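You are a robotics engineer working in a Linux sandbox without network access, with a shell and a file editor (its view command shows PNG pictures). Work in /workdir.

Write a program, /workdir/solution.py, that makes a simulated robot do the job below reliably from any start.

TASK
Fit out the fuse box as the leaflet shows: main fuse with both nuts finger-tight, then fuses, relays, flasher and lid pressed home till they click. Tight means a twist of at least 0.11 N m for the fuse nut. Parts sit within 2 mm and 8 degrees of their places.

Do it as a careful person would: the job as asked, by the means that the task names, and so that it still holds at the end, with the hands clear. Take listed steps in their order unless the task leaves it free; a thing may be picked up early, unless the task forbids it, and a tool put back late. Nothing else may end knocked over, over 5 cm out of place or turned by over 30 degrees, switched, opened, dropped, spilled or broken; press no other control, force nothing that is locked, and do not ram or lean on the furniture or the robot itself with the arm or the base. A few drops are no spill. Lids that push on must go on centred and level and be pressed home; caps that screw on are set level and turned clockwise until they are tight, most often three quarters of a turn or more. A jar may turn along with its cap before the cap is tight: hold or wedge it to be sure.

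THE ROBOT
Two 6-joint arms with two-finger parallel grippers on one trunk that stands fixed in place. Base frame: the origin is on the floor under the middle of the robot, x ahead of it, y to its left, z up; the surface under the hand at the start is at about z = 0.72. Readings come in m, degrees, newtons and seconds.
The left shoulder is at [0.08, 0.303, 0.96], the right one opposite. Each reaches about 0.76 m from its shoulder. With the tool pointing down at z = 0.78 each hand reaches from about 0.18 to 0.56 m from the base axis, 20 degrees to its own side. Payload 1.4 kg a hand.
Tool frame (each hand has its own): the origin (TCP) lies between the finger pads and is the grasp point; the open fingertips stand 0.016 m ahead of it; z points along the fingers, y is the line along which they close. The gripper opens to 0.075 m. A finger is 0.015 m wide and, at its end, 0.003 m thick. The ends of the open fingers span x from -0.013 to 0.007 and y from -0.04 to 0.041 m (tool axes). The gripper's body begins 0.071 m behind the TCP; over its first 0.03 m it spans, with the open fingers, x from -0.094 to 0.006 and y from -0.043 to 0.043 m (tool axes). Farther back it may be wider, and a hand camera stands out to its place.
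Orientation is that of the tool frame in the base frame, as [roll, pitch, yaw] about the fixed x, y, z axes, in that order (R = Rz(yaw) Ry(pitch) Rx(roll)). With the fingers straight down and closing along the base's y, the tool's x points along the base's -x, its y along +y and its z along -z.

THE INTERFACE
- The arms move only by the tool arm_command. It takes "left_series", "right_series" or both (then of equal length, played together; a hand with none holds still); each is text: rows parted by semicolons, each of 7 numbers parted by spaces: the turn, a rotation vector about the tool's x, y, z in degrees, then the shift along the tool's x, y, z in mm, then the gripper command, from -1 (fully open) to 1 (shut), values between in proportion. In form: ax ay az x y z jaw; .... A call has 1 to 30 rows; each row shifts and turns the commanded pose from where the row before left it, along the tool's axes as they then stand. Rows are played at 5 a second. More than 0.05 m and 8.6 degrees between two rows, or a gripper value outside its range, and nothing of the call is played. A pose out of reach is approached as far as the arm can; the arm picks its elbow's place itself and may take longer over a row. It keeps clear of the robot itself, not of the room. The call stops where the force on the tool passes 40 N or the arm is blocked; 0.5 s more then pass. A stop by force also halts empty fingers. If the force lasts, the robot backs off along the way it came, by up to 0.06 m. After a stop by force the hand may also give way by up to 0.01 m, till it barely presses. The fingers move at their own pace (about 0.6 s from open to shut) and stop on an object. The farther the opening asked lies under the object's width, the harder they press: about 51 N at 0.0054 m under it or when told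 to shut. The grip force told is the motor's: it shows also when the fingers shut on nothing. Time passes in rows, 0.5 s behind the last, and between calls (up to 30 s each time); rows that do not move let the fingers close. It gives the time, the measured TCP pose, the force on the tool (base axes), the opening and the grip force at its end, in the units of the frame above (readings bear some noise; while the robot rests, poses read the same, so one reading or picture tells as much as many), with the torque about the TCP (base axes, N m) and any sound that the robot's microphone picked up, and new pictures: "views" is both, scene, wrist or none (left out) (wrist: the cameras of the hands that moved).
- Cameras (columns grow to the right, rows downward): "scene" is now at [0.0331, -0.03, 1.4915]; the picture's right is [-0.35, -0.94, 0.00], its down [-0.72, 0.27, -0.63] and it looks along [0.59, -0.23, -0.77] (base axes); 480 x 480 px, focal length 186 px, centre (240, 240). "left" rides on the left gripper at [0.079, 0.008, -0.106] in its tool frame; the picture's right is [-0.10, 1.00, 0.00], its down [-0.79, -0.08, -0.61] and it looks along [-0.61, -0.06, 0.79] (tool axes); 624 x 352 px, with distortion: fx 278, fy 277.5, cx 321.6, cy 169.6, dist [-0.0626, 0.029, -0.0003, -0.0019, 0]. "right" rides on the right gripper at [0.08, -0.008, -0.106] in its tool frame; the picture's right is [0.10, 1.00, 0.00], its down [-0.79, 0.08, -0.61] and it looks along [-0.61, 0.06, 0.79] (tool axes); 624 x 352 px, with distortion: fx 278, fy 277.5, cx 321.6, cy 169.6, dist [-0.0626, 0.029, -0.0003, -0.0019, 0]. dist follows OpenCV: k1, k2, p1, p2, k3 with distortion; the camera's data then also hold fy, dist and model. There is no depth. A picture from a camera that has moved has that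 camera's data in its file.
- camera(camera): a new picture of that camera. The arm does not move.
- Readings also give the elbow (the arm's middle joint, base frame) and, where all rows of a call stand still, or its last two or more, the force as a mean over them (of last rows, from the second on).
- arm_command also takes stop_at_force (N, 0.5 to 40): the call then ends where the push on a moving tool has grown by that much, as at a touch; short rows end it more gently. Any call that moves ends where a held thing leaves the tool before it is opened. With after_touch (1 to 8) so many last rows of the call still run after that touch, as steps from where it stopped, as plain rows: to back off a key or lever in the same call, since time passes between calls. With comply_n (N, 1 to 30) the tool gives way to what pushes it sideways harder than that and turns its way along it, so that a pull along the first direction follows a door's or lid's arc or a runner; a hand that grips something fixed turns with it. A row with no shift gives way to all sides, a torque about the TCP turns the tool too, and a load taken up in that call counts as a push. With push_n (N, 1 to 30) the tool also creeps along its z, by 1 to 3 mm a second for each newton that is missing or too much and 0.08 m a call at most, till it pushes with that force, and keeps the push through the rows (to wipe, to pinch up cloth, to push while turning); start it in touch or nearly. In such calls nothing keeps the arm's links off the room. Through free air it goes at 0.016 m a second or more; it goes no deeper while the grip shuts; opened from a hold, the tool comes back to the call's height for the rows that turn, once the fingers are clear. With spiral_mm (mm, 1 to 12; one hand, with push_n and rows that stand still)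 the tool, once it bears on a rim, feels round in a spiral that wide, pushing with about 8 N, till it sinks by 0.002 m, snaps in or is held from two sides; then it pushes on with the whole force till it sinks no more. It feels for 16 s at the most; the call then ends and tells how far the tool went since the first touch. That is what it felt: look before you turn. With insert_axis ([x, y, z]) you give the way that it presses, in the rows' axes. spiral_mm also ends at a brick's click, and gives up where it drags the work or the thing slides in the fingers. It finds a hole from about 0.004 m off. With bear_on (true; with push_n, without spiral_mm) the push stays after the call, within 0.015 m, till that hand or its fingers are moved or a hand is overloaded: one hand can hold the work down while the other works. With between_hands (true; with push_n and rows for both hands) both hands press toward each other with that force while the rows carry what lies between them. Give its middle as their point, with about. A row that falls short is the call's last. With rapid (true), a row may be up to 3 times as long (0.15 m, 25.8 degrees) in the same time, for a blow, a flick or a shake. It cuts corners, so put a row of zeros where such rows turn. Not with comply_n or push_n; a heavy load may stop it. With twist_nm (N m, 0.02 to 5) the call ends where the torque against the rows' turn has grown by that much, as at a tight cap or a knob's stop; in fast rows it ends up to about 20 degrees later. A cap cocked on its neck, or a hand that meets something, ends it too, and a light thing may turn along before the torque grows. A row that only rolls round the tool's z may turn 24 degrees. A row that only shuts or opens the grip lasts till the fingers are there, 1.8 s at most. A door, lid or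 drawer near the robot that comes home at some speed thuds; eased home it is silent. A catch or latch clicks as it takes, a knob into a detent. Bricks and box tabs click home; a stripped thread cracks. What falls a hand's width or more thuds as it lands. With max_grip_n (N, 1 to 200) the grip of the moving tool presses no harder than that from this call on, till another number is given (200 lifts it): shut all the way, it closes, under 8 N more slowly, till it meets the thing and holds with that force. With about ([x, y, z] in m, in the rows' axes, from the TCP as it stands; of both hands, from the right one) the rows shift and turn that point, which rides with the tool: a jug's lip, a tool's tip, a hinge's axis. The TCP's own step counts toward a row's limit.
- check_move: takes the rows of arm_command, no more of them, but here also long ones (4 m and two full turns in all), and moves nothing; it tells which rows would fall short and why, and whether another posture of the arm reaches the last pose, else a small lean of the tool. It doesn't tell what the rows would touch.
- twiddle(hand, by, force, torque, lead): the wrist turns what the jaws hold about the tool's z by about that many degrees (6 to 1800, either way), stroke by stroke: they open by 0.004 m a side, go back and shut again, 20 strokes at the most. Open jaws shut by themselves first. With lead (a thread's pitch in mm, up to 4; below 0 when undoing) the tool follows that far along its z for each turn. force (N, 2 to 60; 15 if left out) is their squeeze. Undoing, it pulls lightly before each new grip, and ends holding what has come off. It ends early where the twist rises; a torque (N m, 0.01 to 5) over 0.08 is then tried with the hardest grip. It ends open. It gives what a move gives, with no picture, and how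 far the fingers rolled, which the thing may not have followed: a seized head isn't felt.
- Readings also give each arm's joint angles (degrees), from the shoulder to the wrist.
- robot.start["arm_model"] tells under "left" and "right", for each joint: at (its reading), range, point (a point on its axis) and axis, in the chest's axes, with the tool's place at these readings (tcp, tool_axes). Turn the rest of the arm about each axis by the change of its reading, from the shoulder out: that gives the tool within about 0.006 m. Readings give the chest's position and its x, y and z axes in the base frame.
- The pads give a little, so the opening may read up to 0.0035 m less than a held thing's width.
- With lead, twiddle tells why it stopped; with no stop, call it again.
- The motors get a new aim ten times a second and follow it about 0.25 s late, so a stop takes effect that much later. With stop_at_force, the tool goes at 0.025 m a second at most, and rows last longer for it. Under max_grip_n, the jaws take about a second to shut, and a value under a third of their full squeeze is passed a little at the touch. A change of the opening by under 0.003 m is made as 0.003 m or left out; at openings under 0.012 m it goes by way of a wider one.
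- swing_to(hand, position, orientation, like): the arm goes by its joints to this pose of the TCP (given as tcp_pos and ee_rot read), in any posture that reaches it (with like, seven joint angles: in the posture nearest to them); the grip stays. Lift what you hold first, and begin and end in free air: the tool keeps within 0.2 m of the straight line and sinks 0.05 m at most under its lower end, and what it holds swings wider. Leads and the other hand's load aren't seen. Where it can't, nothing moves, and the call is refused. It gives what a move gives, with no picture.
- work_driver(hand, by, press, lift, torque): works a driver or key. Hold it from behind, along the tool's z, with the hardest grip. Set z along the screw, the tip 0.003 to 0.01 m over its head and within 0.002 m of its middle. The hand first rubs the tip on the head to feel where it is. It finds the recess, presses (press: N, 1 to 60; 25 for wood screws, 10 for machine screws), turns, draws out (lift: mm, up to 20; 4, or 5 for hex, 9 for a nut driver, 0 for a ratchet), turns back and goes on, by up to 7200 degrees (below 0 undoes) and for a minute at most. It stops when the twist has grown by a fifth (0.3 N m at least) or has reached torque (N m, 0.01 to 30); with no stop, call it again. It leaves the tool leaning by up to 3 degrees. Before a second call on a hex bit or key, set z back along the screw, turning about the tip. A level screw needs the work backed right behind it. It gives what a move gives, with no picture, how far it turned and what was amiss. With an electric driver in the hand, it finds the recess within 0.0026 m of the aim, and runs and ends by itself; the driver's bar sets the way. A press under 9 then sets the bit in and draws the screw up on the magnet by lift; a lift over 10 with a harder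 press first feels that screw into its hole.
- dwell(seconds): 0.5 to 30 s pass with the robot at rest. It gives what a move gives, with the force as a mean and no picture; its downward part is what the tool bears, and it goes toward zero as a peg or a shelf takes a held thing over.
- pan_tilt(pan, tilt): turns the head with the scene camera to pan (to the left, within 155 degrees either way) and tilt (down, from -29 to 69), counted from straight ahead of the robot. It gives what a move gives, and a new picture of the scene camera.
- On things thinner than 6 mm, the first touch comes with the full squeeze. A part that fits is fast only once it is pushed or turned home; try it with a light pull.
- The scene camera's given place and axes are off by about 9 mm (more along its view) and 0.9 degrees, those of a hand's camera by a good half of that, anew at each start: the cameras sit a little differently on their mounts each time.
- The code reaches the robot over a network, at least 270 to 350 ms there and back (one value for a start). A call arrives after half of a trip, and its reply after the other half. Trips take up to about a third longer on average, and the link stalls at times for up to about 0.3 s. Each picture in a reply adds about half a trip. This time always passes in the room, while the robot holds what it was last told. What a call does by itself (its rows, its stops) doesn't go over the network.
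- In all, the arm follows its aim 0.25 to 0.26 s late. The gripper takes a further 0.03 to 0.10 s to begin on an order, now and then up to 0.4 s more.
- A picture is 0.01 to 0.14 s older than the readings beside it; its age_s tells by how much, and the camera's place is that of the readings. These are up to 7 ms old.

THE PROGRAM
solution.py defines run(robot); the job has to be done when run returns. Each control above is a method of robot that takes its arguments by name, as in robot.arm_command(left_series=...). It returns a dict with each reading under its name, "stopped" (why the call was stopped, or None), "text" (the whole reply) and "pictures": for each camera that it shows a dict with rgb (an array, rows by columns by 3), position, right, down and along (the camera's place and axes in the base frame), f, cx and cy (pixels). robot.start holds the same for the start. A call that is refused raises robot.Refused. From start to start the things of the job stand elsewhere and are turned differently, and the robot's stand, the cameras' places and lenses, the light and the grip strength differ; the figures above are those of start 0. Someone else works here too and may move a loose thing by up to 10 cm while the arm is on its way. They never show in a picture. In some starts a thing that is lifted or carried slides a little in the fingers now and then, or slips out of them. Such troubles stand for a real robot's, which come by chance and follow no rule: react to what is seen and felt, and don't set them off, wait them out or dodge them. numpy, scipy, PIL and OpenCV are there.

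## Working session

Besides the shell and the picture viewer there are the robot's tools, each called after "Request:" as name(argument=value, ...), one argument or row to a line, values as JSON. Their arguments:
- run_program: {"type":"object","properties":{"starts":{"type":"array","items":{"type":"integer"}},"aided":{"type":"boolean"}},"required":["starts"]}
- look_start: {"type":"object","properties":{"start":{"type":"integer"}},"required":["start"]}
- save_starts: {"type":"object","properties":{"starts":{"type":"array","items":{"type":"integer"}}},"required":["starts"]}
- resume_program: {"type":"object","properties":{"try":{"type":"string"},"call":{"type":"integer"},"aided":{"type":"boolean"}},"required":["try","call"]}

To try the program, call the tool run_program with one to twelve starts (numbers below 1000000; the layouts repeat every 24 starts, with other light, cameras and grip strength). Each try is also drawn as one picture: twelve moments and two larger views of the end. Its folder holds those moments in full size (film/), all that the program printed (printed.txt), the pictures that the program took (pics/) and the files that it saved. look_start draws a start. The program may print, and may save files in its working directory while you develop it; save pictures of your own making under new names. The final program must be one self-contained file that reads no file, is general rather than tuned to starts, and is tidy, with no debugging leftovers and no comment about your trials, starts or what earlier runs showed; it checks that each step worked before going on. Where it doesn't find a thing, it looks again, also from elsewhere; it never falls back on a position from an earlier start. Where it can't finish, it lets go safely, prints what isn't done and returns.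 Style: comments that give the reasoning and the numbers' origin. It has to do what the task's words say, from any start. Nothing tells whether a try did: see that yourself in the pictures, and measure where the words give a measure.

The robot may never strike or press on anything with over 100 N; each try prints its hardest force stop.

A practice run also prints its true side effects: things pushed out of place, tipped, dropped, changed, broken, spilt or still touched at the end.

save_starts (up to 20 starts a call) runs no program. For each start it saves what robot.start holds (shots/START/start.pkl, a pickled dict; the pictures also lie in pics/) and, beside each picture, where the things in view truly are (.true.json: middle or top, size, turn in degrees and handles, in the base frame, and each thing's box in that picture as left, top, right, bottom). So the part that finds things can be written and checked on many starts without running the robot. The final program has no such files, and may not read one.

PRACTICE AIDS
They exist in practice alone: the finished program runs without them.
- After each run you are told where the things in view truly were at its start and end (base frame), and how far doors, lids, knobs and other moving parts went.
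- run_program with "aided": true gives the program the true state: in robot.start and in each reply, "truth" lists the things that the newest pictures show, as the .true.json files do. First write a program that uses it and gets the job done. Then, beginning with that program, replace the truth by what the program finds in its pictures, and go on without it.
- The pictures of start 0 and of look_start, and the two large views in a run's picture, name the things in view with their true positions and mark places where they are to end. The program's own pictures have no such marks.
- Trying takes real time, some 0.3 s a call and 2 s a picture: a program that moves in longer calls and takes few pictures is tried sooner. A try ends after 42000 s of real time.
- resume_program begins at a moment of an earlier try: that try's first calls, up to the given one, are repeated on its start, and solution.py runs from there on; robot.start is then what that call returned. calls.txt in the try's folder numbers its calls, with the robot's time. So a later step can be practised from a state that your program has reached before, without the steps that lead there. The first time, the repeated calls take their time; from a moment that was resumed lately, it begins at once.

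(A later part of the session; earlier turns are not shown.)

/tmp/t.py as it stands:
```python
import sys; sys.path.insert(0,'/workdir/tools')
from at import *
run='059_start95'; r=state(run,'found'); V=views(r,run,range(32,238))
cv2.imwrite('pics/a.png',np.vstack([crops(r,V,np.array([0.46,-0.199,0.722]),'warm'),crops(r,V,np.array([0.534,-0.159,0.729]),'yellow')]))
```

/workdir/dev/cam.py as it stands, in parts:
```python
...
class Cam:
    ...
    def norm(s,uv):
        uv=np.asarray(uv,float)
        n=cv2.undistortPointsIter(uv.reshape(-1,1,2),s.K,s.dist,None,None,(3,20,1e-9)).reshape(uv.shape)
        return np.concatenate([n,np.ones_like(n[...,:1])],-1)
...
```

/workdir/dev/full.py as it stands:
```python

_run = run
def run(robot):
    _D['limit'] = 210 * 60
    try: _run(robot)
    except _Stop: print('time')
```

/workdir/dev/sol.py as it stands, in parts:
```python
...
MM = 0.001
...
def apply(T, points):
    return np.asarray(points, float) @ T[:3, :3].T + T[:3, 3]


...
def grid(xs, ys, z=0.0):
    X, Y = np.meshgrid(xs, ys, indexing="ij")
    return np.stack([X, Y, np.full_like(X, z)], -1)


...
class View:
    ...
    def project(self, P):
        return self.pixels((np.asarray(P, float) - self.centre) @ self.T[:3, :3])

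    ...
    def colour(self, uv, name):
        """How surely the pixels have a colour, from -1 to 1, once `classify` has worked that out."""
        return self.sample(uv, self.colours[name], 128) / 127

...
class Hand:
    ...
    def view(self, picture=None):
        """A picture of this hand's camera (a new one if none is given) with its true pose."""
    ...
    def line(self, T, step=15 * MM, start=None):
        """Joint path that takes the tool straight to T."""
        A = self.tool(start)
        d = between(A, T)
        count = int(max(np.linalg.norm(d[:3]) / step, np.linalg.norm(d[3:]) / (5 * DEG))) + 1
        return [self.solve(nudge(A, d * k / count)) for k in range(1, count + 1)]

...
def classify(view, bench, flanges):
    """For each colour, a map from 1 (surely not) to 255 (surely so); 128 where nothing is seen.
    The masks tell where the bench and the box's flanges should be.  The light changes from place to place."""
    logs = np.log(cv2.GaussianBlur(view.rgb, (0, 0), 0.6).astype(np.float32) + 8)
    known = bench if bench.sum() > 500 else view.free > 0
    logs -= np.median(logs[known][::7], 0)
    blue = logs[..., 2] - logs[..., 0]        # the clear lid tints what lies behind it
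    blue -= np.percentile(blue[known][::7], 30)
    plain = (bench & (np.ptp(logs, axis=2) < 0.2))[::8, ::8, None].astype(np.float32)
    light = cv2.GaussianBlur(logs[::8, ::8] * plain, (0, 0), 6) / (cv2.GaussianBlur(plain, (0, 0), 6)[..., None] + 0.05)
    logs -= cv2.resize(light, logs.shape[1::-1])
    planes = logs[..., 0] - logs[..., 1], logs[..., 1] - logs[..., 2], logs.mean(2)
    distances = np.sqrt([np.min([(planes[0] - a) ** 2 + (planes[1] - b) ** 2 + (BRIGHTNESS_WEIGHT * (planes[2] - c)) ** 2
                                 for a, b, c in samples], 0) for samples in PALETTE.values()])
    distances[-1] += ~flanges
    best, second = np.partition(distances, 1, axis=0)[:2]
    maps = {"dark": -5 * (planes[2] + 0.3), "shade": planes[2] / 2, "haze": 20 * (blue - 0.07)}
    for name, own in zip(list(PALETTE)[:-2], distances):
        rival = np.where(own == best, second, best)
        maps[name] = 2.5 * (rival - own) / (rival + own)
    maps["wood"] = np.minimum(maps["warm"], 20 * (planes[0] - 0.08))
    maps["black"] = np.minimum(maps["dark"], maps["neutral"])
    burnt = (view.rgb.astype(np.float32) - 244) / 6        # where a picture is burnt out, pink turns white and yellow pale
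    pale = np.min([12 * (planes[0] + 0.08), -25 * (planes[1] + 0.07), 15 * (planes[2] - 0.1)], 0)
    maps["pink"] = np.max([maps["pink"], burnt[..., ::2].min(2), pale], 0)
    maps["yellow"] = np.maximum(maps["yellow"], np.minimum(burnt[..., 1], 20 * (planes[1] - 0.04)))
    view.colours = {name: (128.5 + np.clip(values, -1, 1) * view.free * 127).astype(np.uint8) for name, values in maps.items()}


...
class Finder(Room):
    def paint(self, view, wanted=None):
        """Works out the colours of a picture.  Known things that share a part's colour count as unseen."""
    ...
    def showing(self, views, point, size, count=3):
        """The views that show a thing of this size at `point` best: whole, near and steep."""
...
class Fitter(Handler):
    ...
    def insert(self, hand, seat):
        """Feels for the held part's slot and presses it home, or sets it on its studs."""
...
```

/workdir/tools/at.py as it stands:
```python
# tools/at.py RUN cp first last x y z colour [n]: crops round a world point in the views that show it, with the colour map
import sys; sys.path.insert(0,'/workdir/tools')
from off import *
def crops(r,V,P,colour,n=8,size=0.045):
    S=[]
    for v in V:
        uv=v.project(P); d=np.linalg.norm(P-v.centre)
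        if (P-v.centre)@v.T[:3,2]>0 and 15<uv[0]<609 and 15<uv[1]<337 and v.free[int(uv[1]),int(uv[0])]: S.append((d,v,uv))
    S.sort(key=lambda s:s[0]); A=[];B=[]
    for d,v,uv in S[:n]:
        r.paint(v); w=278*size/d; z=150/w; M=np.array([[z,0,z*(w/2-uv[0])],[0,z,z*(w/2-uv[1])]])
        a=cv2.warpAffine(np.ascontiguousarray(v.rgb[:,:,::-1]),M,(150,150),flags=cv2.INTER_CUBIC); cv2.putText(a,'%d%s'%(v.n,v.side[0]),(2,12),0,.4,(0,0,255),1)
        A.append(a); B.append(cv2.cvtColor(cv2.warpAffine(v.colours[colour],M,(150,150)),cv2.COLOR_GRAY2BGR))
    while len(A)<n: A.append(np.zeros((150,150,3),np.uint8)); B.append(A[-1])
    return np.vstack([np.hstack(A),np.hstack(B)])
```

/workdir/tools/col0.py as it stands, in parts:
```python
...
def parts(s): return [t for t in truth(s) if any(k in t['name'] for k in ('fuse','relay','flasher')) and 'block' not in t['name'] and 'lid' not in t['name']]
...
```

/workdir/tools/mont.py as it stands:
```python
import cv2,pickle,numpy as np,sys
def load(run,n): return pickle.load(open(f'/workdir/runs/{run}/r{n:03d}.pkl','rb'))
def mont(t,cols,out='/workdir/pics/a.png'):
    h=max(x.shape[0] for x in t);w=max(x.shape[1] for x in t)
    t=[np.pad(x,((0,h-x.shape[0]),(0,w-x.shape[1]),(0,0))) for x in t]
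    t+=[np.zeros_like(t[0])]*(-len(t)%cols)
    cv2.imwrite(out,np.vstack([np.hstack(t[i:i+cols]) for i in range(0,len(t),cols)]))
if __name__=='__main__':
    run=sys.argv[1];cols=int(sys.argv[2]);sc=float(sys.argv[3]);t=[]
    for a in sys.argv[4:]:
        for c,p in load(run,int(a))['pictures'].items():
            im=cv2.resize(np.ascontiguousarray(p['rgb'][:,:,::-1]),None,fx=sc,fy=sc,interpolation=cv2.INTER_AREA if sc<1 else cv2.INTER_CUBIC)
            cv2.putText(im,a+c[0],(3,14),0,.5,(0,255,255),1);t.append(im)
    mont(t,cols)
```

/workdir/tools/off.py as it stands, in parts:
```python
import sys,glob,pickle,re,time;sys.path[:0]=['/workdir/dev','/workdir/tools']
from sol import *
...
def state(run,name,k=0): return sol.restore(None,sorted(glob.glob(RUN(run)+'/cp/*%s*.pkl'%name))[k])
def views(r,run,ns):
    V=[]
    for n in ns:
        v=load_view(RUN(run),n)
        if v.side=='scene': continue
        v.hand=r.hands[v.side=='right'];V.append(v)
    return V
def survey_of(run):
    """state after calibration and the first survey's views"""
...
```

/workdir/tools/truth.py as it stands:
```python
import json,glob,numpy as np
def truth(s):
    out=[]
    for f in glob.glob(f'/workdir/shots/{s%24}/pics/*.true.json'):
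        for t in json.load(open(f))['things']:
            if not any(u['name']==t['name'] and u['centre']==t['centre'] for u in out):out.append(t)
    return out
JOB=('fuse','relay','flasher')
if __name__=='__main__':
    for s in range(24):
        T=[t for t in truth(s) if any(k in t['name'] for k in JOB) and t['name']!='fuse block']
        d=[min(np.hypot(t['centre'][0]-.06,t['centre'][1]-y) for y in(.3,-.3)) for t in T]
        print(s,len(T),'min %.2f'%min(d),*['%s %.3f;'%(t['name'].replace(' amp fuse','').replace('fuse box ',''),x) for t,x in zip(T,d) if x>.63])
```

View /workdir/pics/a.png

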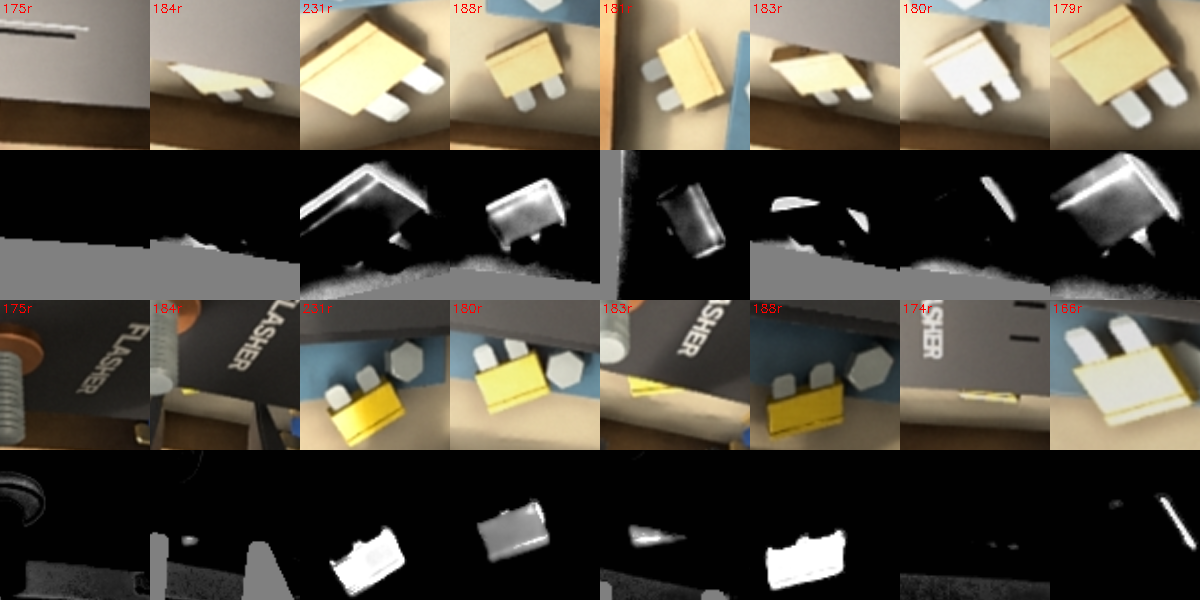

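```bash
cd /workdir && cat > tools/tcol2.py <<'E'
import sys; sys.path.insert(0,'/workdir/tools')
from off import *
import inspect
src=inspect.getsource(sol.classify).replace("    distances = np.sqrt","    view.planes = np.dstack(planes)\n    distances = np.sqrt"); exec(src,sol.__dict__)
D=[]
runs=[x.split('/')[-1] for x in sorted(glob.glob('runs/059*')+glob.glob('runs/044*'))]
for run in runs:
    try: f=state(run,'found')
    except IndexError: continue
    r,V=survey_of(run); r.leaflet=f.leaflet
    P=[(p.kind.colour,apply(p.T,(0,0,4*MM))+(0,0,2*MM)) for p in f.parts if p.T is not None and p.kind.name=='blade' and p.kind.colour in('warm','yellow')]
    if run=='059_start95': P+=[('warm',np.array([0.46,-0.199,0.724])),('yellow',np.array([0.534,-0.162,0.730]))]
    for v in V:
        r.paint(v)
        for c,p in P:
            uv=v.project(p); d=np.linalg.norm(p-v.centre)
            if (p-v.centre)@v.T[:3,2]>0 and 15<uv[0]<609 and 15<uv[1]<337 and v.free[int(uv[1]),int(uv[0])] and d<0.36:
                x,y=np.round(uv).astype(int); w=cv2.blur(v.planes[y-7:y+8,x-7:x+8],(5,5))[3:-3,3:-3]; k=np.unravel_index((w[...,1]+w[...,2]*.5).argmax(),w.shape[:2])
                D.append((run,c,v.n,*w[k],*cv2.blur(v.rgb[y-7:y+8,x-7:x+8],(5,5))[3:-3,3:-3][k]))
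        del v.planes,v.colours
pickle.dump(D,open('/tmp/col.pkl','wb'))
im=np.full((520,1300,3),255,np.uint8)
for d in D:
    col=(0,0,255) if d[1]=='warm' else (200,120,0); big=d[0]=='059_start95'; burnt=d[7]>240
    for p in ((int(100+d[4]*450),int(350-d[5]*300)),(int(800+d[4]*450),int(350-d[3]*900))):
        cv2.circle(im,p,6 if big else 2,col,1 if burnt else -1)
for x in np.arange(-.2,1.21,.2):
    for o in (100,800): cv2.line(im,(int(o+x*450),0),(int(o+x*450),520),(200,200,200)); cv2.putText(im,'%.1f'%x,(int(o+x*450),515),0,.4,0)
for y in np.arange(-.4,1.1,.2): cv2.line(im,(0,int(350-y*300)),(650,int(350-y*300)),(200,200,200)); cv2.putText(im,'%.1f'%y,(0,int(350-y*300)),0,.4,0)
for y in np.arange(-.1,.4,.1): cv2.line(im,(690,int(350-y*900)),(1300,int(350-y*900)),(200,200,200)); cv2.putText(im,'%.1f'%y,(660,int(350-y*900)),0,.4,0)
cv2.imwrite('pics/a.png',im)
for d in D:
    if d[0]=='059_start95' and d[1]=='warm': print(d[2],np.array(d[3:]))
E
time python3 tools/tcol2.py
```

```text
43 [  0.14   0.25  -0.25 166.   130.    80.  ]
44 [ -0.04   0.06   0.15 226.   218.   166.  ]
46 [ -0.01   0.13   0.05 242.   225.   158.  ]
47 [ -0.03   0.1    0.14 228.   216.   156.  ]
53 [ -0.01   0.14   0.05 218.   205.   144.  ]
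55 [  0.01   0.11   0.26 231.   206.   146.  ]
real	0m35.111s
user	0m31.159s
sys	0m2.140s
```

View /workdir/pics/a.png

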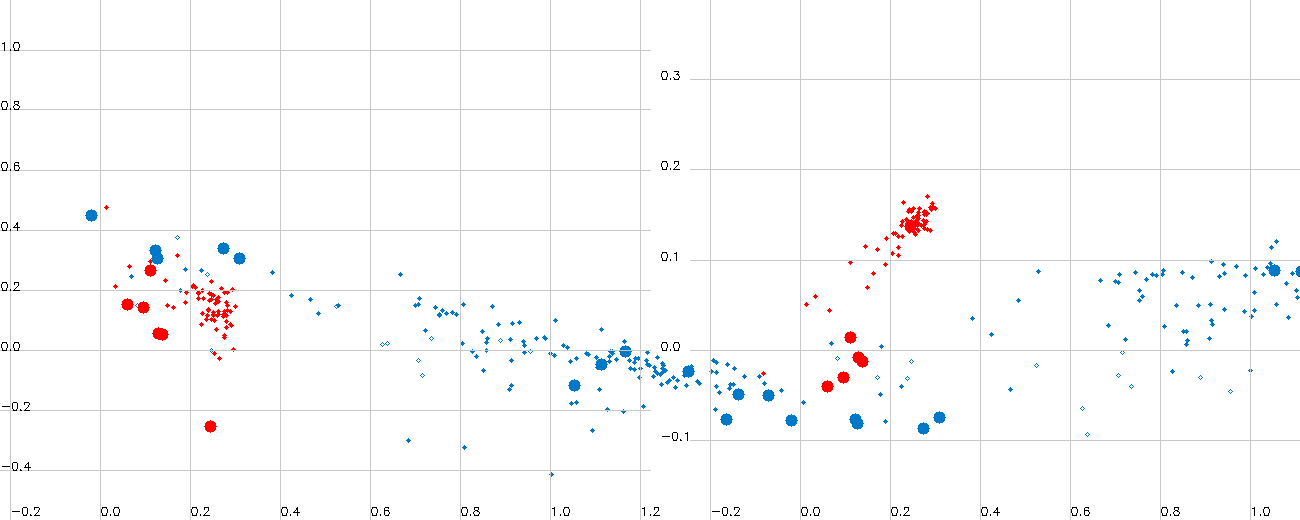

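```bash
cd /workdir && cat tools/tfind.py; tools/ed dev/full.py <<'E'
sub('s4v', """    maps["yellow"] = np.maximum(maps["yellow"], np.minimum(burnt[..., 1], 20 * (planes[1] - 0.04)))
""", """    cream = np.minimum(25 * (planes[1] - planes[0] - 0.06), 15 * planes[2])        # yellow or tan in the lamp's glare
    reddish = 25 * (planes[0] + 0.075 - 0.35 * planes[1])
    maps["yellow"] = np.max([maps["yellow"], np.minimum(burnt[..., 1], 20 * (planes[1] - 0.04)), np.minimum(cream, 0.5 - reddish)], 0)
    maps["warm"] = np.maximum(maps["warm"], np.minimum(cream, 0.5 + reddish))
""")
E
python3 /tmp/t.py
```

```text
import sys;sys.path.insert(0,'/workdir/tools')
from off import *
from truth import truth
t=[]
for run in sys.argv[1:] or ALL:
    r,V=survey_of(run); t0=time.time(); r.find_leaflet(V); r.detect(V,.25); t2=time.time()
    T=truth(int(run.split('start')[-1])); o=[]
    for p in r.parts:
        if p.T is None: o.append('MISSING %s;'%p.name); t.append(np.zeros((88,88,3),np.uint8)); continue
        c=apply(p.T,(p.kind.shape.low+p.kind.shape.high)/2); th=min(T,key=lambda t:np.linalg.norm(t['centre']-c)); d=np.linalg.norm(th['centre']-c)/MM
        if d<15 and not any(w in p.name for w in {"ten":["10 A"],"fifteen":["15 A"],"twenty":["20 A"],"thirty":["30 A f"],"five":["5 A"]}.get(th["name"].split()[0],[th["name"].replace("fuse ","").replace("box ","").split()[0]])): o.append("WRONG %s=%s;"%(p.name,th["name"]))
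        if p.score<.5 or 7<d<25: o.append('%s %.2f %s %.0f;'%(p.name,p.score,th['name'] if d<25 else '',d))
        v=(r.showing(V,p.T[:3,3],.01) or V)[0]; size=2.2*278*(p.kind.shape.high-p.kind.shape.low).max()/np.linalg.norm(v.centre-c)*(.6 if p.kind.name in('lid','main') else 1)
        t.append(cv2.resize(draw(v,[(p.kind.shape,p.T)],c,size,176/size),(88,88),interpolation=cv2.INTER_AREA))
    print(run[9:],'%.1fs'%(t2-t0),*o)
    pickle.dump((r.leaflet,[p.T for p in r.parts]),open('/workdir/dev/found%s.pkl'%run.split('start')[-1],'wb'))
mont(t,18)
```

View /workdir/pics/a.png

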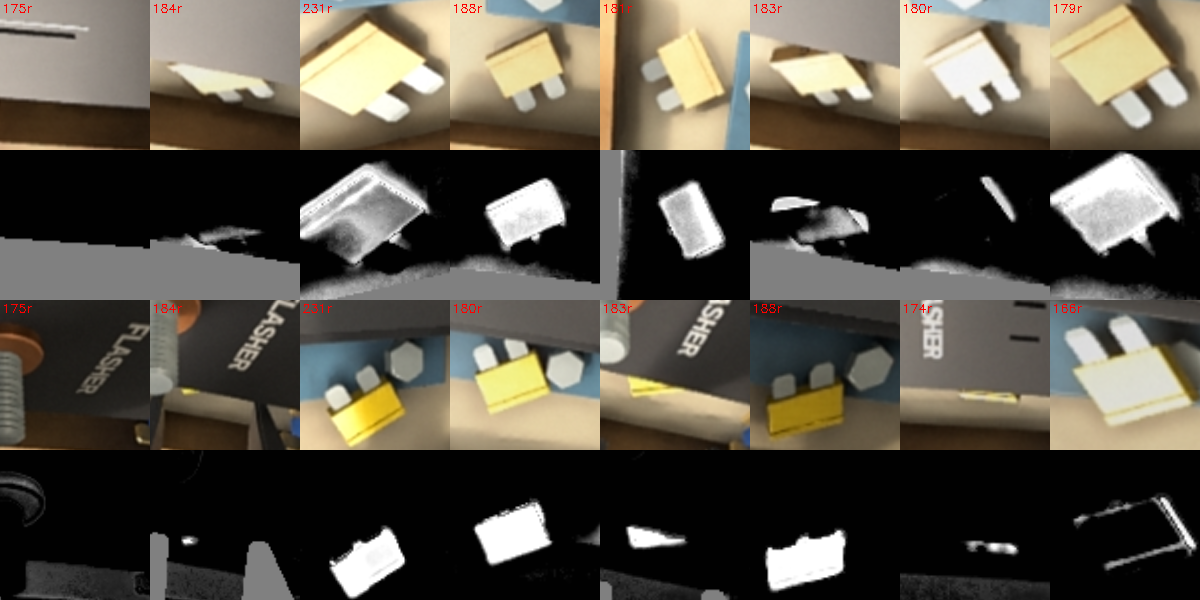

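```bash
cd /workdir && sed -n '/^def coverage/,/^def evolve/p' src/s4v_vision.py | head -50; sed -n '/def check_place/,/def pry/p' src/s8_work.py | grep -v '#DBG$'
```

```text
def coverage(shape, T, views):
    """For each of the shape's colours and the poses T: its area in the pictures, and how much of that
    has the colour and has not."""
    sums = np.zeros((3, len(shape.skin), len(T)))
    ends = np.array([shape.solids[0].corners.min(0), shape.solids[0].corners.max(0)], np.float32)
    for view in views:
        M = (inv(view.T) @ T).astype(np.float32)
        towards = -np.einsum("nij,ni->nj", M[:, :3, :3], M[:, :3, 3])
        towards /= np.linalg.norm(towards, axis=1, keepdims=True)
        for k, (colour, (points, normals)) in enumerate(shape.skin.items()):
            area = (towards @ normals.T).clip(0)
            some = area.any(0)
            points, normals, area = points[some], normals[some], area[:, some]
            if k > 0:        # pins may lie behind the body
                reach = (ends[:, None, None] - points) / (towards[:, None] + 1e-9)
                area *= reach.min(0).max(-1).clip(0) > reach.max(0).min(-1)
            if len(points):
                match = area * view.colour(view.pixels(points @ M[:, :3, :3].transpose(0, 2, 1) + M[:, None, :3, 3]), colour)
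                if k == 0 and shape.shiny:        # metal is grey where it mirrors the ceiling, but not where it mirrors the bench
                    up, n = T[:, 2, :3].astype(np.float32), normals / np.linalg.norm(normals, axis=1, keepdims=True)
                    rising = 2 * (towards @ n.T) * (up @ n.T) > (towards * up).sum(1, keepdims=True)
                    area, match = area * rising, np.where(rising, match, -0.5 * match.clip(0))
                sums[:, k] += area.sum(1), match.clip(0).sum(1), -match.clip(None, 0).sum(1)
    return sums


def agreement(shape, T, views):
    _, right, wrong = coverage(shape, T, views)
    return (right - wrong).sum(0)


def overlap(shape, T, views):
    """How well a pose accounts for a patch of colour, from 0 to 1: the colour fills it and ends at it,
    and the pins are where they should be.  What is unseen counts half against it."""
    size = 1 + min(0.5, 10 * MM / np.ptp(np.vstack([points for points, _ in shape.skin.values()]), axis=0).max())
    area, right, wrong = coverage(shape, np.array([T, T @ np.diag([size, size, size, 1])]), views) + 1e-9
    filled = (2 * right / (area + right + wrong))[:, 0]
    own, wider = right.sum(0)
    beyond = np.clip((wider * size ** 2 - own) / (own * (size ** 2 - 1)), 0, 1)
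    pins = 0.6 if shape.solids[0].colour == "neutral" else 0.2        # much else is grey
    return filled[0] * (1 - pins * max(0, 1 - filled[-1] / 0.4)) * (1 - beyond)


def evolve(score, T, spread, rounds=5, count=100, mend=lambda T: T):
    def check_place(self, hand, part, G, read):
        if part.T[0, 3] < UNDER_PLATE - 0.02:        # the camera would see only the plate
            return
        view, before = self.look(hand), part.T
        if (not self.locate(part, view, read) or self.block_astray(view)) and not part.doubted:
            part.doubted = True        # if it is found here again, it was only glare
            raise Trouble("the %s or the block is not where it was" % part.name)
        if np.isnan(hand.postures(part.T @ G, STRETCHED)[0]) and np.linalg.norm(between(before, part.T)[3:]) < 20 * DEG:
            part.T = pose(part.T[:3, 3], before[:3, :3])        # the arm cannot follow this turn, but the fingers will undo it

    def approach(self, hand, part, G):
        """Brings the hand to 35 mm from the pose G in the part's frame, and makes sure that the part is there."""
        self.travel(hand, hand.solve(backed(part.T @ G, 0.035)))
        self.check_place(hand, part, G, True)

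    def close_in(self, hand, part, G):
        """A move ends some millimetres off, so the fingers are set right before they pass the part's top."""
        depth = apply(part.T, part.kind.body.corners)[:, 2].max() - apply(part.T @ G, PAD)[:, 2].min()
        above = backed(part.T @ G, np.clip(depth + 5 * MM, 8 * MM, 30 * MM))
        hand.go(above)
        hand.settle(above, within=1.5 * MM, tries=12)
        self.check_place(hand, part, G, False)
        if depth > 8 * MM:
            hand.go(backed(part.T @ G, 4 * MM), 5 * MM)

    def drag(self, part, hand, path, move):
        hand.set_opening(0.0)
        start = part.T
        self.approach(hand, part, inv(start) @ path[0])
        T, end = pose((part.T - start)[:3, 3]) @ path        # how it is turned does not matter
        hand.go(backed(T, 12 * MM))
        hand.settle(backed(T, 10 * MM), within=1.5 * MM)
        hand.settle(T, within=1.2 * MM)
        hand.follow(hand.line(end, 4 * MM), learn=False, push=DRAG_PUSH)
        part.T = pose(move) @ part.T
        self.withdraw(hand)
        self.search_again(part)

    def pick(self, hand, part, grip, opening, twist=0.0, anyhow=False):
        """Lifts a part, unless it lies otherwise than it seemed.  Returns whether it is held as planned.
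        If `anyhow`, another hold will do as well."""
        hand.set_opening(opening)
        G = pose(R=rot(grip.up * twist)) @ grip.G
        expected = part.T @ G
        self.approach(hand, part, G)
        if part.kind.name == "flasher" and abs(grip.up[2]) < 0.5:        # it may have rolled, which does not matter to the grip
            roll = turn(z=heading(part.kind.up(part.T)) - heading(grip.up))
            G, grip = roll @ G, Grip(part.kind, roll[:3, :3] @ grip.up, roll[:3, :3] @ grip.G[:3, 1], grip.lean, grip.depth, grip.out)
        if (np.abs(between(expected, part.T @ G)) > np.array([15, 15, 15, 30, 30, 30]) * U6).any():
            return False
        self.close_in(hand, part, G)
        if grip.touch:
            self.lower(hand, part.T @ G)
        else:
            hand.settle(part.T @ G, weight=0.7)
        planned = self.shut(hand, grip.width)
        if not (planned or anyhow and part.kind.thinnest < hand.opening < opening - 2 * MM):
            hand.set_opening(opening)
            raise Trouble("the fingers missed the " + part.name)
        grasp = inv(hand.tool()) @ part.T @ pose(R=rot(grip.up * twist))
        hand.load, hand.grip, part.source, part.doubted = part, inv(grip.G), part.T, False
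        hand.grip[:3, :3] = rot(rotvec(grasp[:3, :3] @ hand.grip[:3, :3].T) * Y) @ hand.grip[:3, :3]        # the pads square the rest
        hand.grip[0, 3] = grasp[0, 3]
        if not grip.touch:
            hand.grip[2, 3] = grasp[2, 3]
        if self.plugged(part):
            self.pry(hand)
        self.withdraw(hand)
        hand.check_load()
        return planned

    def pry(self, hand):
```

```bash
cd /workdir && tools/ed dev/full.py <<'E'
sub('s4v', """    maps["yellow"] = np.max([maps["yellow"], np.minimum(burnt[..., 1], 20 * (planes[1] - 0.04)), np.minimum(cream, 0.5 - reddish)], 0)
    maps["warm"] = np.maximum(maps["warm"], np.minimum(cream, 0.5 + reddish))
""", """    either = np.minimum(0, 10 * (planes[2] - 0.24))        # in full glare they are white
    maps["yellow"] = np.max([maps["yellow"], either, np.minimum(cream, 0.5 - reddish), np.minimum(burnt[..., 1], 20 * (planes[1] - 0.04))], 0)
    maps["warm"] = np.max([maps["warm"], either, np.minimum(cream, 0.5 + reddish)], 0)
""")
E
sed -i '/^    pickle.dump((r.leaflet/d' tools/tfind.py
(python3 tools/tfind.py $(ls runs | grep ^044) > /tmp/o1 2>&1 &) ; python3 tools/tfind.py $(ls runs | grep ^059); sleep 100; cat /tmp/o1
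```

```text
49 11.7s
51 11.5s
69 11.6s
72 12.0s
74 11.9s
82 11.6s
84 11.1s right nut 0.43 fuse nut 1; pump relay 0.42 pump relay 1;
95 11.3s MISSING horn relay; 10 A fuse of slot 4 0.42 ten amp fuse 7;
24 12.1s
25 12.2s
26 11.3s
27 11.3s
29 11.2s right nut 0.40  241;
31 11.3s
34 11.3s
35 11.4s
36 11.1s
38 10.8s 30 A fuse of slot 5 0.49 thirty amp fuse 3;
42 11.8s
43 10.8s
```

```bash
cd /workdir && V=1 python3 tools/tfind.py 059_start95 | grep "cand neutral\|cand warm\|cand yellow"; cat > /tmp/t.py <<'E'
import sys; sys.path.insert(0,'/workdir/tools')
from at import *
run='059_start95'; r=state(run,'found'); V=views(r,run,range(32,79))
cv2.imwrite('pics/a.png',np.vstack([crops(r,V,np.array([0.29,-0.131,0.74]),'neutral',size=.08),crops(r,V,np.array([0.356,-0.293,0.734]),'neutral',size=.08)]))
E
python3 /tmp/t.py; grep "cand neutral relay" runs/059_start95/log.txt | grep "\[-19" | head
```

```text
cand neutral relay 0.77 [117.56 -27.63 -14.02] True
cand neutral main 0.71 [-140.75  154.59  -21.97] True
cand neutral flasher 0.67 [-172.18 -196.14  -13.82] True
cand neutral flasher 0.57 [-196.69  -24.57  -13.92] False
cand neutral flasher 0.55 [-139.1   153.18  -14.07] False
cand neutral relay 0.48 [-196.15  -23.79  -14.02] False
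cand neutral main 0.33 [113.87 -30.07  -1.2 ] False
cand neutral relay 0.30 [-146.73  158.3   -14.06] False
cand neutral main 0.20 [-118.97 -278.79  -22.41] False
cand yellow blade 0.92 [  37.16 -113.23  -17.82] True
cand yellow blade 0.86 [ 143.79 -291.74  -25.53] True
cand warm blade 0.61 [ -47.59 -129.94  -24.77] True
cand yellow blade 0.23 [-42.66 522.5  -25.52] False
cand warm blade 0.22 [-199.35  -39.16  -25.47] False
cand yellow blade 0.20 [-70.79 525.08 -25.52] False
cand warm blade 0.17 [-103.37  503.53  -25.52] False
cand neutral nut 0.72 [-98.33 347.02 -23.08] True
cand neutral nut 0.51 [113.58 125.48 -23.15] True
[175 58 391] cand neutral relay 0.48 [-196.15  -23.8   -14.02] False
[237 78 543] cand neutral relay 0.76 [-197.09  -22.42  -14.16] True
[319 105 724] cand neutral relay 0.56 [-196.96  -22.71  -14.11] True
[384 126 881] cand neutral relay 0.56 [-197.08  -22.74  -14.29] True
[466 153 1060] cand neutral relay 0.45 [-196.68  -23.09  -13.88] True
[528 173 1219] cand neutral relay 0.59 [-197.03  -23.    -14.18] True
[699 216 1606] cand neutral relay 0.52 [-196.81  -22.9   -14.11] True
[765 237 1774] cand neutral relay 0.59 [-196.6   -23.03  -14.3 ] True
```

View /workdir/pics/a.png

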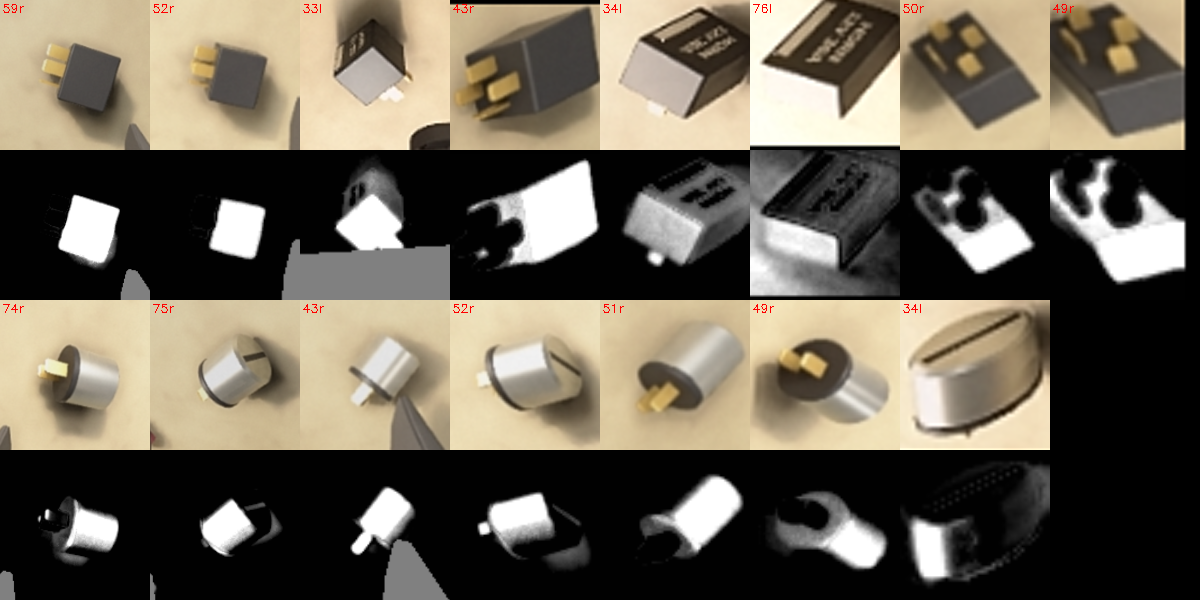

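```bash
cd /workdir && cat > /tmp/t.py <<'E'
import sys; sys.path.insert(0,'/workdir/tools')
from off import *
runs=[x.split('/')[-1] for x in sorted(glob.glob('runs/059*')+glob.glob('runs/044*'))]
for run in runs:
    try: f=state(run,'found')
    except IndexError: continue
    r,V=survey_of(run); r.leaflet=f.leaflet
    for v in V: r.paint(v)
    o=[]
    for p in f.parts[5],f.parts[7],f.parts[8]:
        T=p.T; top = T[:3, 3] + grid(*[np.arange(-8, 9, 2) * MM] * 2, 12 * MM)
        o.append(p.name[:4]+str(np.array([np.median(v.colour(v.project(top),'shade')) for v in r.showing(V,T[:3,3],p.kind.half.max())])))
    print(run[9:],*o)
E
python3 /tmp/t.py; grep -n "black" src/s3k_kinds.py
```

```text
24 horn[-0.44 -0.43 -0.37] pump[0.06 0.06 0.05] flas[0.2  0.37 0.3 ]
25 horn[-0.29 -0.35 -0.33] pump[0.05 0.04 0.04] flas[0.1  0.16 0.17]
27 horn[-0.31 -0.15 -0.29] pump[0.04 0.09 0.06] flas[0.1 0.2 0.2]
34 horn[-0.35 -0.48 -0.46] pump[0.08 0.14 0.09] flas[ 0.05 -0.02  0.06]
36 horn[-0.35 -0.15 -0.24] pump[0.06 0.07 0.06] flas[0.16 0.28 0.13]
38 horn[-0.36 -0.39 -0.38] pump[0.13 0.01 0.06] flas[0.13]
42 horn[-0.39 -0.32] pump[0.12 0.09 0.05] flas[0.15 0.13 0.09]
43 horn[-0.39 -0.2 ] pump[0.09 0.08 0.08] flas[0.1  0.21]
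49 horn[-0.37 -0.35] pump[0.05 0.04 0.1 ] flas[0.2  0.11 0.23]
51 horn[-0.3  -0.05 -0.31] pump[0.08 0.06 0.06] flas[0.03 0.05 0.17]
69 horn[ 0.04 -0.34 -0.36] pump[0.1  0.1  0.12] flas[0.14 0.16 0.09]
72 horn[-0.46 -0.46] pump[0.06 0.06 0.05] flas[0.32 0.17 0.37]
74 horn[-0.35 -0.36 -0.35] pump[0.07 0.08] flas[0.22 0.28 0.2 ]
82 horn[-0.46 -0.51 -0.52] pump[0.07 0.06 0.09] flas[-0.01 -0.06  0.01]
84 horn[-0.42 -0.3   0.05] pump[0.06 0.06 0.06] flas[0.11 0.28 0.24]
95 horn[-0.4  -0.41  0.03] pump[0.09 0.09 0.06] flas[ 0.04 -0.06 -0.06]
133:         "flasher": Kind("flasher", [prism(14, -10, 13, "neutral"), prism(14, -13, -10, "black")]
144:    def __init__(self, name, kind, x, y, z, black=None):
146:        self.black = black      # what tells it from a grey or black part of like shape
```

```bash
cd /workdir && tools/ed dev/full.py <<'E'
sub('s6', '''is black (0.6 of the bench's brightness or less) or grey (0.9 or more)."""''', '''is black (0.55 of the bench's brightness or less, where it does not glare)
    or grey (0.9 or more)."""''', '''bool(np.median([view.colour(view.project(top), "shade") for view in views]) < -0.14)''', '''any(np.median(view.colour(view.project(top), "shade")) < -0.19 for view in views)''')
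E
n=$(grep "RESULT 10 A fuse of slot 1" runs/059_start82/log.txt | sed 's/\[//' | cut -d' ' -f1); tools/l 059_start82 $n $((n+260)) ' box |settled|checkpoint|cand|faces' 120 | head -80; sed -n '/^def next_probe/,/def hook/p' src/s9_fit.py | grep -v '#DBG$'
```

```text
[1595 461 3547] RESULT 10 A#1
[1595 461 3547] PICK 15 A#2 right [0 1 -0] [-1 0 0] 0 0 0.0051 0.0351
[1600 462 3563] locate 15 A#2 0.80 shown 0.75 True [0.78 0.4 0.01] [-0.15 0.18 0.91]
[1602 463 3566] locate 15 A#2 0.58 shown 0.73 True [-0.63 0.6 -0.05] [-0.07 0.16 1.79]
[1609 463 3579] shut right 0.018 0.0191
[1610 463 3581] MEET [0.32 -0.12 0.8 ] [-0.18 0.81 -0.55] [-0.24 -0.58 -0.78] [-1 0 0] 0
[1615 465 3591] held right 8.02 [-0.66 -0.01 -0.14]
[1622 466 3604] held left 3.90 [0.36 2 0.24]
[1630 466 3618] shut left 0.018 0.0191
[1639 468 3639] held left 3.02 [0.43 -0 0.11]
[1642 469 3643] box
[1643 470 3645] box
[1644 471 3647] box
[1645 472 3649] box
[1647 473 3652] box
[1647 473 3652] at [0.28 -2.8 7.3 ] [0.1 0.36 0.12] [0.55 -0.74 -0.1 ] 
[1647 473 3652] gauge -0.8 [-2.13 -0.02 16.41]
[1650 474 3656] box
[1651 475 3658] box
[1652 476 3660] box
[1653 477 3661] box
[1654 478 3663] box
[1655 479 3664] box
[1656 480 3666] box
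[1657 481 3667] box
[1659 482 3671] box
[1659 482 3671] at [0.16 0.01 5.74] [0.04 0.25 -0.14] [1.27 -2.25 1.73] 
[1660 482 3674] pressed 5.0 [-1.09 1.31 6.47]
[1662 483 3676] box
[1662 483 3676] at [-0.35 0.25 4.99] [0.08 0.35 -0.14] [-0.76 0.22 3.1 ] 
[1663 483 3679] pressed 12.0 [1.47 -1.06 16.77]
[1665 484 3681] box
[1665 484 3681] at [-0.77 0.09 4.78] [0.08 0.42 -0.15] [-1.93 1.27 2.1 ] 
[1666 484 3684] pressed 20.0 [-0.07 0.76 22.02]
[1668 485 3686] box
[1668 485 3686] at [0 0.81 4.78] [0.06 0.34 -0.04] [-1.34 0.1 5.3 ] 
[1669 485 3689] pressed 27.0 [0.03 0.49 28.31]
[1671 486 3692] box
[1671 486 3692] at [-0.42 0.17 4.6 ] [0.07 0.35 -0.14] [-1.06 0.25 5.53] 
[1672 486 3695] pressed 32.0 [1.11 -0.03 31.06]
[1674 487 3697] box
[1674 487 3697] at [-1.09 -0.62 3.98] [0.23 0.34 -0.29] [-1.15 1.13 7.03] 
[1674 487 3697] gauge 2.5 [-0.67 0.04 13.9 ]
[1677 488 3702] box
[1678 489 3704] box
[1679 490 3705] box
[1680 491 3707] box
[1681 492 3708] box
[1682 493 3710] box
[1683 494 3711] box
[1684 495 3712] box
[1686 496 3716] box
[1686 496 3716] at [-0.02 -0.37 8.32] [0.14 -0.15 -0.15] [-1.89 0.87 0.78] 
[1688 497 3720] box
[1688 497 3720] at [0.41 -0.45 8.17] [0.12 -0.17 -0.09] [0.08 -0.94 2.67] 
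[1689 497 3723] pressed 5.0 [0.23 -0.59 7.89]
[1691 498 3725] box
[1691 498 3725] at [0.43 -1.43 8.17] [0.07 -0.24 -0.13] [0.05 -0.73 4.85] 
[1692 498 3728] pressed 12.0 [-0.68 0.5 13.4 ]
[1694 499 3730] box
[1694 499 3730] at [-0.04 -1.47 7.89] [0.08 -0.17 -0.15] [-0.5 0.02 4.26] 
[1694 499 3730] gauge -1.4 [-1.48 0 15.28]
[1697 500 3734] box
[1698 501 3736] box
[1699 502 3738] box
[1700 503 3740] box
[1701 504 3741] box
[1702 505 3742] box
[1704 506 3746] box
[1704 506 3746] at [-1.99 0.99 6.7 ] [0.07 0.65 0.21] [-2.4 1.83 -0.25] 
[1705 506 3749] pressed 5.0 [0.59 -0.52 8.1 ]
[1707 507 3751] box
[1707 507 3751] at [-1.61 -0.26 6.26] [-0.03 0.51 0.16] [-1.37 0.75 4.58] 
[1708 507 3754] pressed 12.0 [1.2 -1.41 16.29]
[1710 508 3756] box
[1710 508 3756] at [-1.83 -0.63 6.14] [-0.01 0.52 0.08] [-0.28 0.03 4.34] 
[1710 508 3756] gauge 0.4 [-1.27 0.01 14.93]
[1713 509 3761] box
[1714 510 3762] box
[1715 511 3764] box
def next_probe(missed):
    """The likeliest place of a slot, given the places where the part did not go in.  The aim is good
    to about 1.3 mm, and a slot takes a part from about 1 mm off."""
    cells = grid(*[np.arange(-5, 5.1, 0.25) * MM] * 2)
    belief = (1 + ((cells / MM / (3.0, 2.0, 1.0)) ** 2).sum(-1)) ** -3        # the fingers centre it along y
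    for place in missed:
        belief *= 1 - 0.9 * np.exp(-(((cells - place)[..., :2] / MM) ** 4).sum(-1))
    return cells.reshape(-1, 3)[cv2.blur(belief, (7, 7)).argmax()]


class Fitter(Handler):
    def offset(self, hand, seat):
        """How far the held part's foot is from its place, by the box's marks."""
        view, foot = self.look(hand), hand.load.kind.foot
        hand.check_load()
        P = inv(self.box_in(view)) @ view.tool @ hand.grip
        return apply(P, foot) - apply(seat, foot)

    def set_down(self, hand, seat, aim, margin):
        """Steers the held part by the box's marks to `margin` above the box, `aim` off its seat, and
        lowers it until it touches.  Returns where it has got to."""
        kind = hand.load.kind
        foot = apply(hand.grip, kind.foot)
        way, above = hand.lever(foot)[1], pose(aim + kind.entry * UP) @ seat @ inv(hand.grip)
        hand.go(shift(z=margin + 2 * MM) @ hand.box @ above, learn=False)
        hand.rebase()
        more = hand.settle(lambda view: pose(way / way[2] * margin) @ self.box_in(view) @ above, foot, margin / 5, weight=0.35)
        hand.dip(1.3 * margin + more, 2.0)
        landed = self.offset(hand, seat)
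        if landed[2] < kind.entry + 1.5 * MM:
            return landed
        hand.dip(landed[2] - kind.entry, 3.0)        # it may not have touched yet
        return self.offset(hand, seat)

    def gauge(self, hand, height):
        """The held part stands on the box, and so should be at its height of entry.  One camera cannot tell
        how far along its line of sight the part is, so that is where most of the error lies.  Returns the correction."""
        ray, up = unit(hand.grip[:3, 3] - hand.eye[:3, 3]), hand.tool()[2, :3]
        ray = ray * (ray @ up) + 0.12 * up        # the other errors are about a third as large
        ray *= np.clip(hand.load.kind.entry - height, -5 * MM, 5 * MM) / (ray @ up)
        hand.grip[:3, 3] += ray
        return (inv(hand.box) @ hand.tool())[:3, :3] @ ray

    def push_in(self, hand, seat, landed):
        """Presses the held part down for as long as it gives way.  Returns whether it went home, and its height."""
        kind, (x, _, height) = hand.load.kind, landed
        loose, rest = kind.name in ("main", "nut"), THREAD * (kind.name == "nut")
        for force in (3.0, 3.0, 5.0, 5.0, 8.0) if loose else FORCES:
            tipping = abs(x - landed[0]) > max(3 * MM, kind.entry - height)        # it turns in the fingers
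            if force > (3 if loose else 12) and height > kind.entry - 1.2 * MM or tipping:        # it has not found its slot
                break
            hand.press(shift(z=-np.clip(height - rest, 0, 3 * MM)) @ hand.tool(), apply(hand.grip, kind.foot), -force * UP)
            hand.ease()
            x, _, height = self.offset(hand, seat)
            if height < rest + 1.5 * MM if loose else hand.clicked():
                return True, height
        return loose and height < rest + 0.35 * (kind.entry - rest), height

    def insert(self, hand, seat):
        """Feels for the held part's slot and presses it home, or sets it on its studs."""
        part, kind = hand.load, hand.load.kind
        if not kind.flat:        # a handover leaves some 2 mm of doubt: set it down beside its slot first
            self.gauge(hand, self.set_down(hand, seat, -3.7 * MM * Y, 4.5 * MM)[2])
        missed, drift = [], np.zeros(3)
        for probe in range(1, PROBES + 1):
            aim = next_probe(missed) - drift
            landed = self.set_down(hand, seat, aim, 2 * MM)
            home, height = self.push_in(hand, seat, landed)
            if home:
                return hand.set_opening(hand.opening + RELEASE)
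            if height < 0.3 * kind.entry:
                raise Trouble("the %s did not click" % part.name)
            drift += ((landed - aim) * (1, 1, 0) - drift) / (probe + 1)
            correction = self.gauge(hand, height)
            missed = [place + correction for place in missed + [landed]]
            if probe % 4 == 0:
                before = hand.grip[:3, 3].copy()
                self.hover(hand, seat)
                missed *= bool(np.linalg.norm(hand.grip[:3, 3] - before) < 1.5 * MM)
        raise Trouble("the %s did not go in" % part.name)

    def hook(self, hand, seat, corner):
```

```bash
cd /workdir && tools/vv 059_start82 2 458 473; for d in runs/059*; do echo $d $(grep -c "\] box *$" $d/log.txt) $(grep -c "\] box \[" $d/log.txt); done; sed -n '/^def sight_box/,/^def [a-z]/p' src/s3_box.py src/s4_cal.py
```

```text
runs/059_start49 70 317
runs/059_start51 100 321
runs/059_start69 73 286
runs/059_start72 92 281
runs/059_start74 60 535
runs/059_start82 188 326
runs/059_start84 192 609
runs/059_start95 93 332
def sight_box(view, box, covers=(), loose=False):
    """The box's pose as this view has it, starting from `box`; None if too few marks fit.

    `covers` are convex bodies in the box frame that may hide marks.  With `loose` the start is
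    taken to be rough in all six degrees of freedom; otherwise height and tilt are trusted more.
    """
    prior = np.array([20, 20, 20, 100, 100, 100] if loose else [4, 4, 1.0, 5, 5, 15]) * MM
    d = np.zeros(6)
    for margin in (4.0, 3.5, 3.0, 2.8, 2.8) if loose else (3.3, 2.8, 2.8):
        seen = nudge(box, d)
        free = view.free * view.outside([apply(seen, body) for body in [post.corners for post in POSTS] + list(covers)])
        marks, uv = measure_marks(view, seen, free, margin)
        if len(marks) < 3:
            return None
        fit = least_squares(lambda x: np.r_[(view.project(apply(nudge(box, x * prior), MARK_POINTS[marks])) - uv).ravel() / 0.3, x],
                            d / prior, loss="soft_l1", max_nfev=15)
        d = fit.x * prior
    good = np.linalg.norm(fit.fun[:-6].reshape(-1, 2), axis=1) < 2.5
    view.marks = marks[good], uv[good]
    if good.sum() < max(7 if loose else 3, 0.6 * len(marks)):
        return None
    return nudge(box, d)


# ---------------------------------------------------------------- calibration
# The readings are some degrees and millimetres off, anew at each start.  Pictures of the box from a
# dozen postures give each joint's error, the camera's place on the gripper and the box's pose.

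# Spread of the unknowns: those of `Hand.set_errors`; the box's x, y, z and yaw.
ARM_SPREAD = np.r_[np.array([0.5, 0.27, 0.27, 2.5, 1.5, 2]) * DEG, np.array([3, 3, 5]) * MM, [0.33 * DEG] * 3,
                   np.array([1.7, 2.5, 1.3]) * MM, np.array([0.25, 0.25, 1.5]) * DEG]
BOX_SPREAD = np.array([30 * MM, 30 * MM, 0.5 * MM, 6 * DEG])
PLAY = np.array([0.1, 0.04, 0.04, 0.06, 0.08, 0.08]) * DEG     # of each joint, unseen by its motor


def mark_errors(view, box, camera):
```

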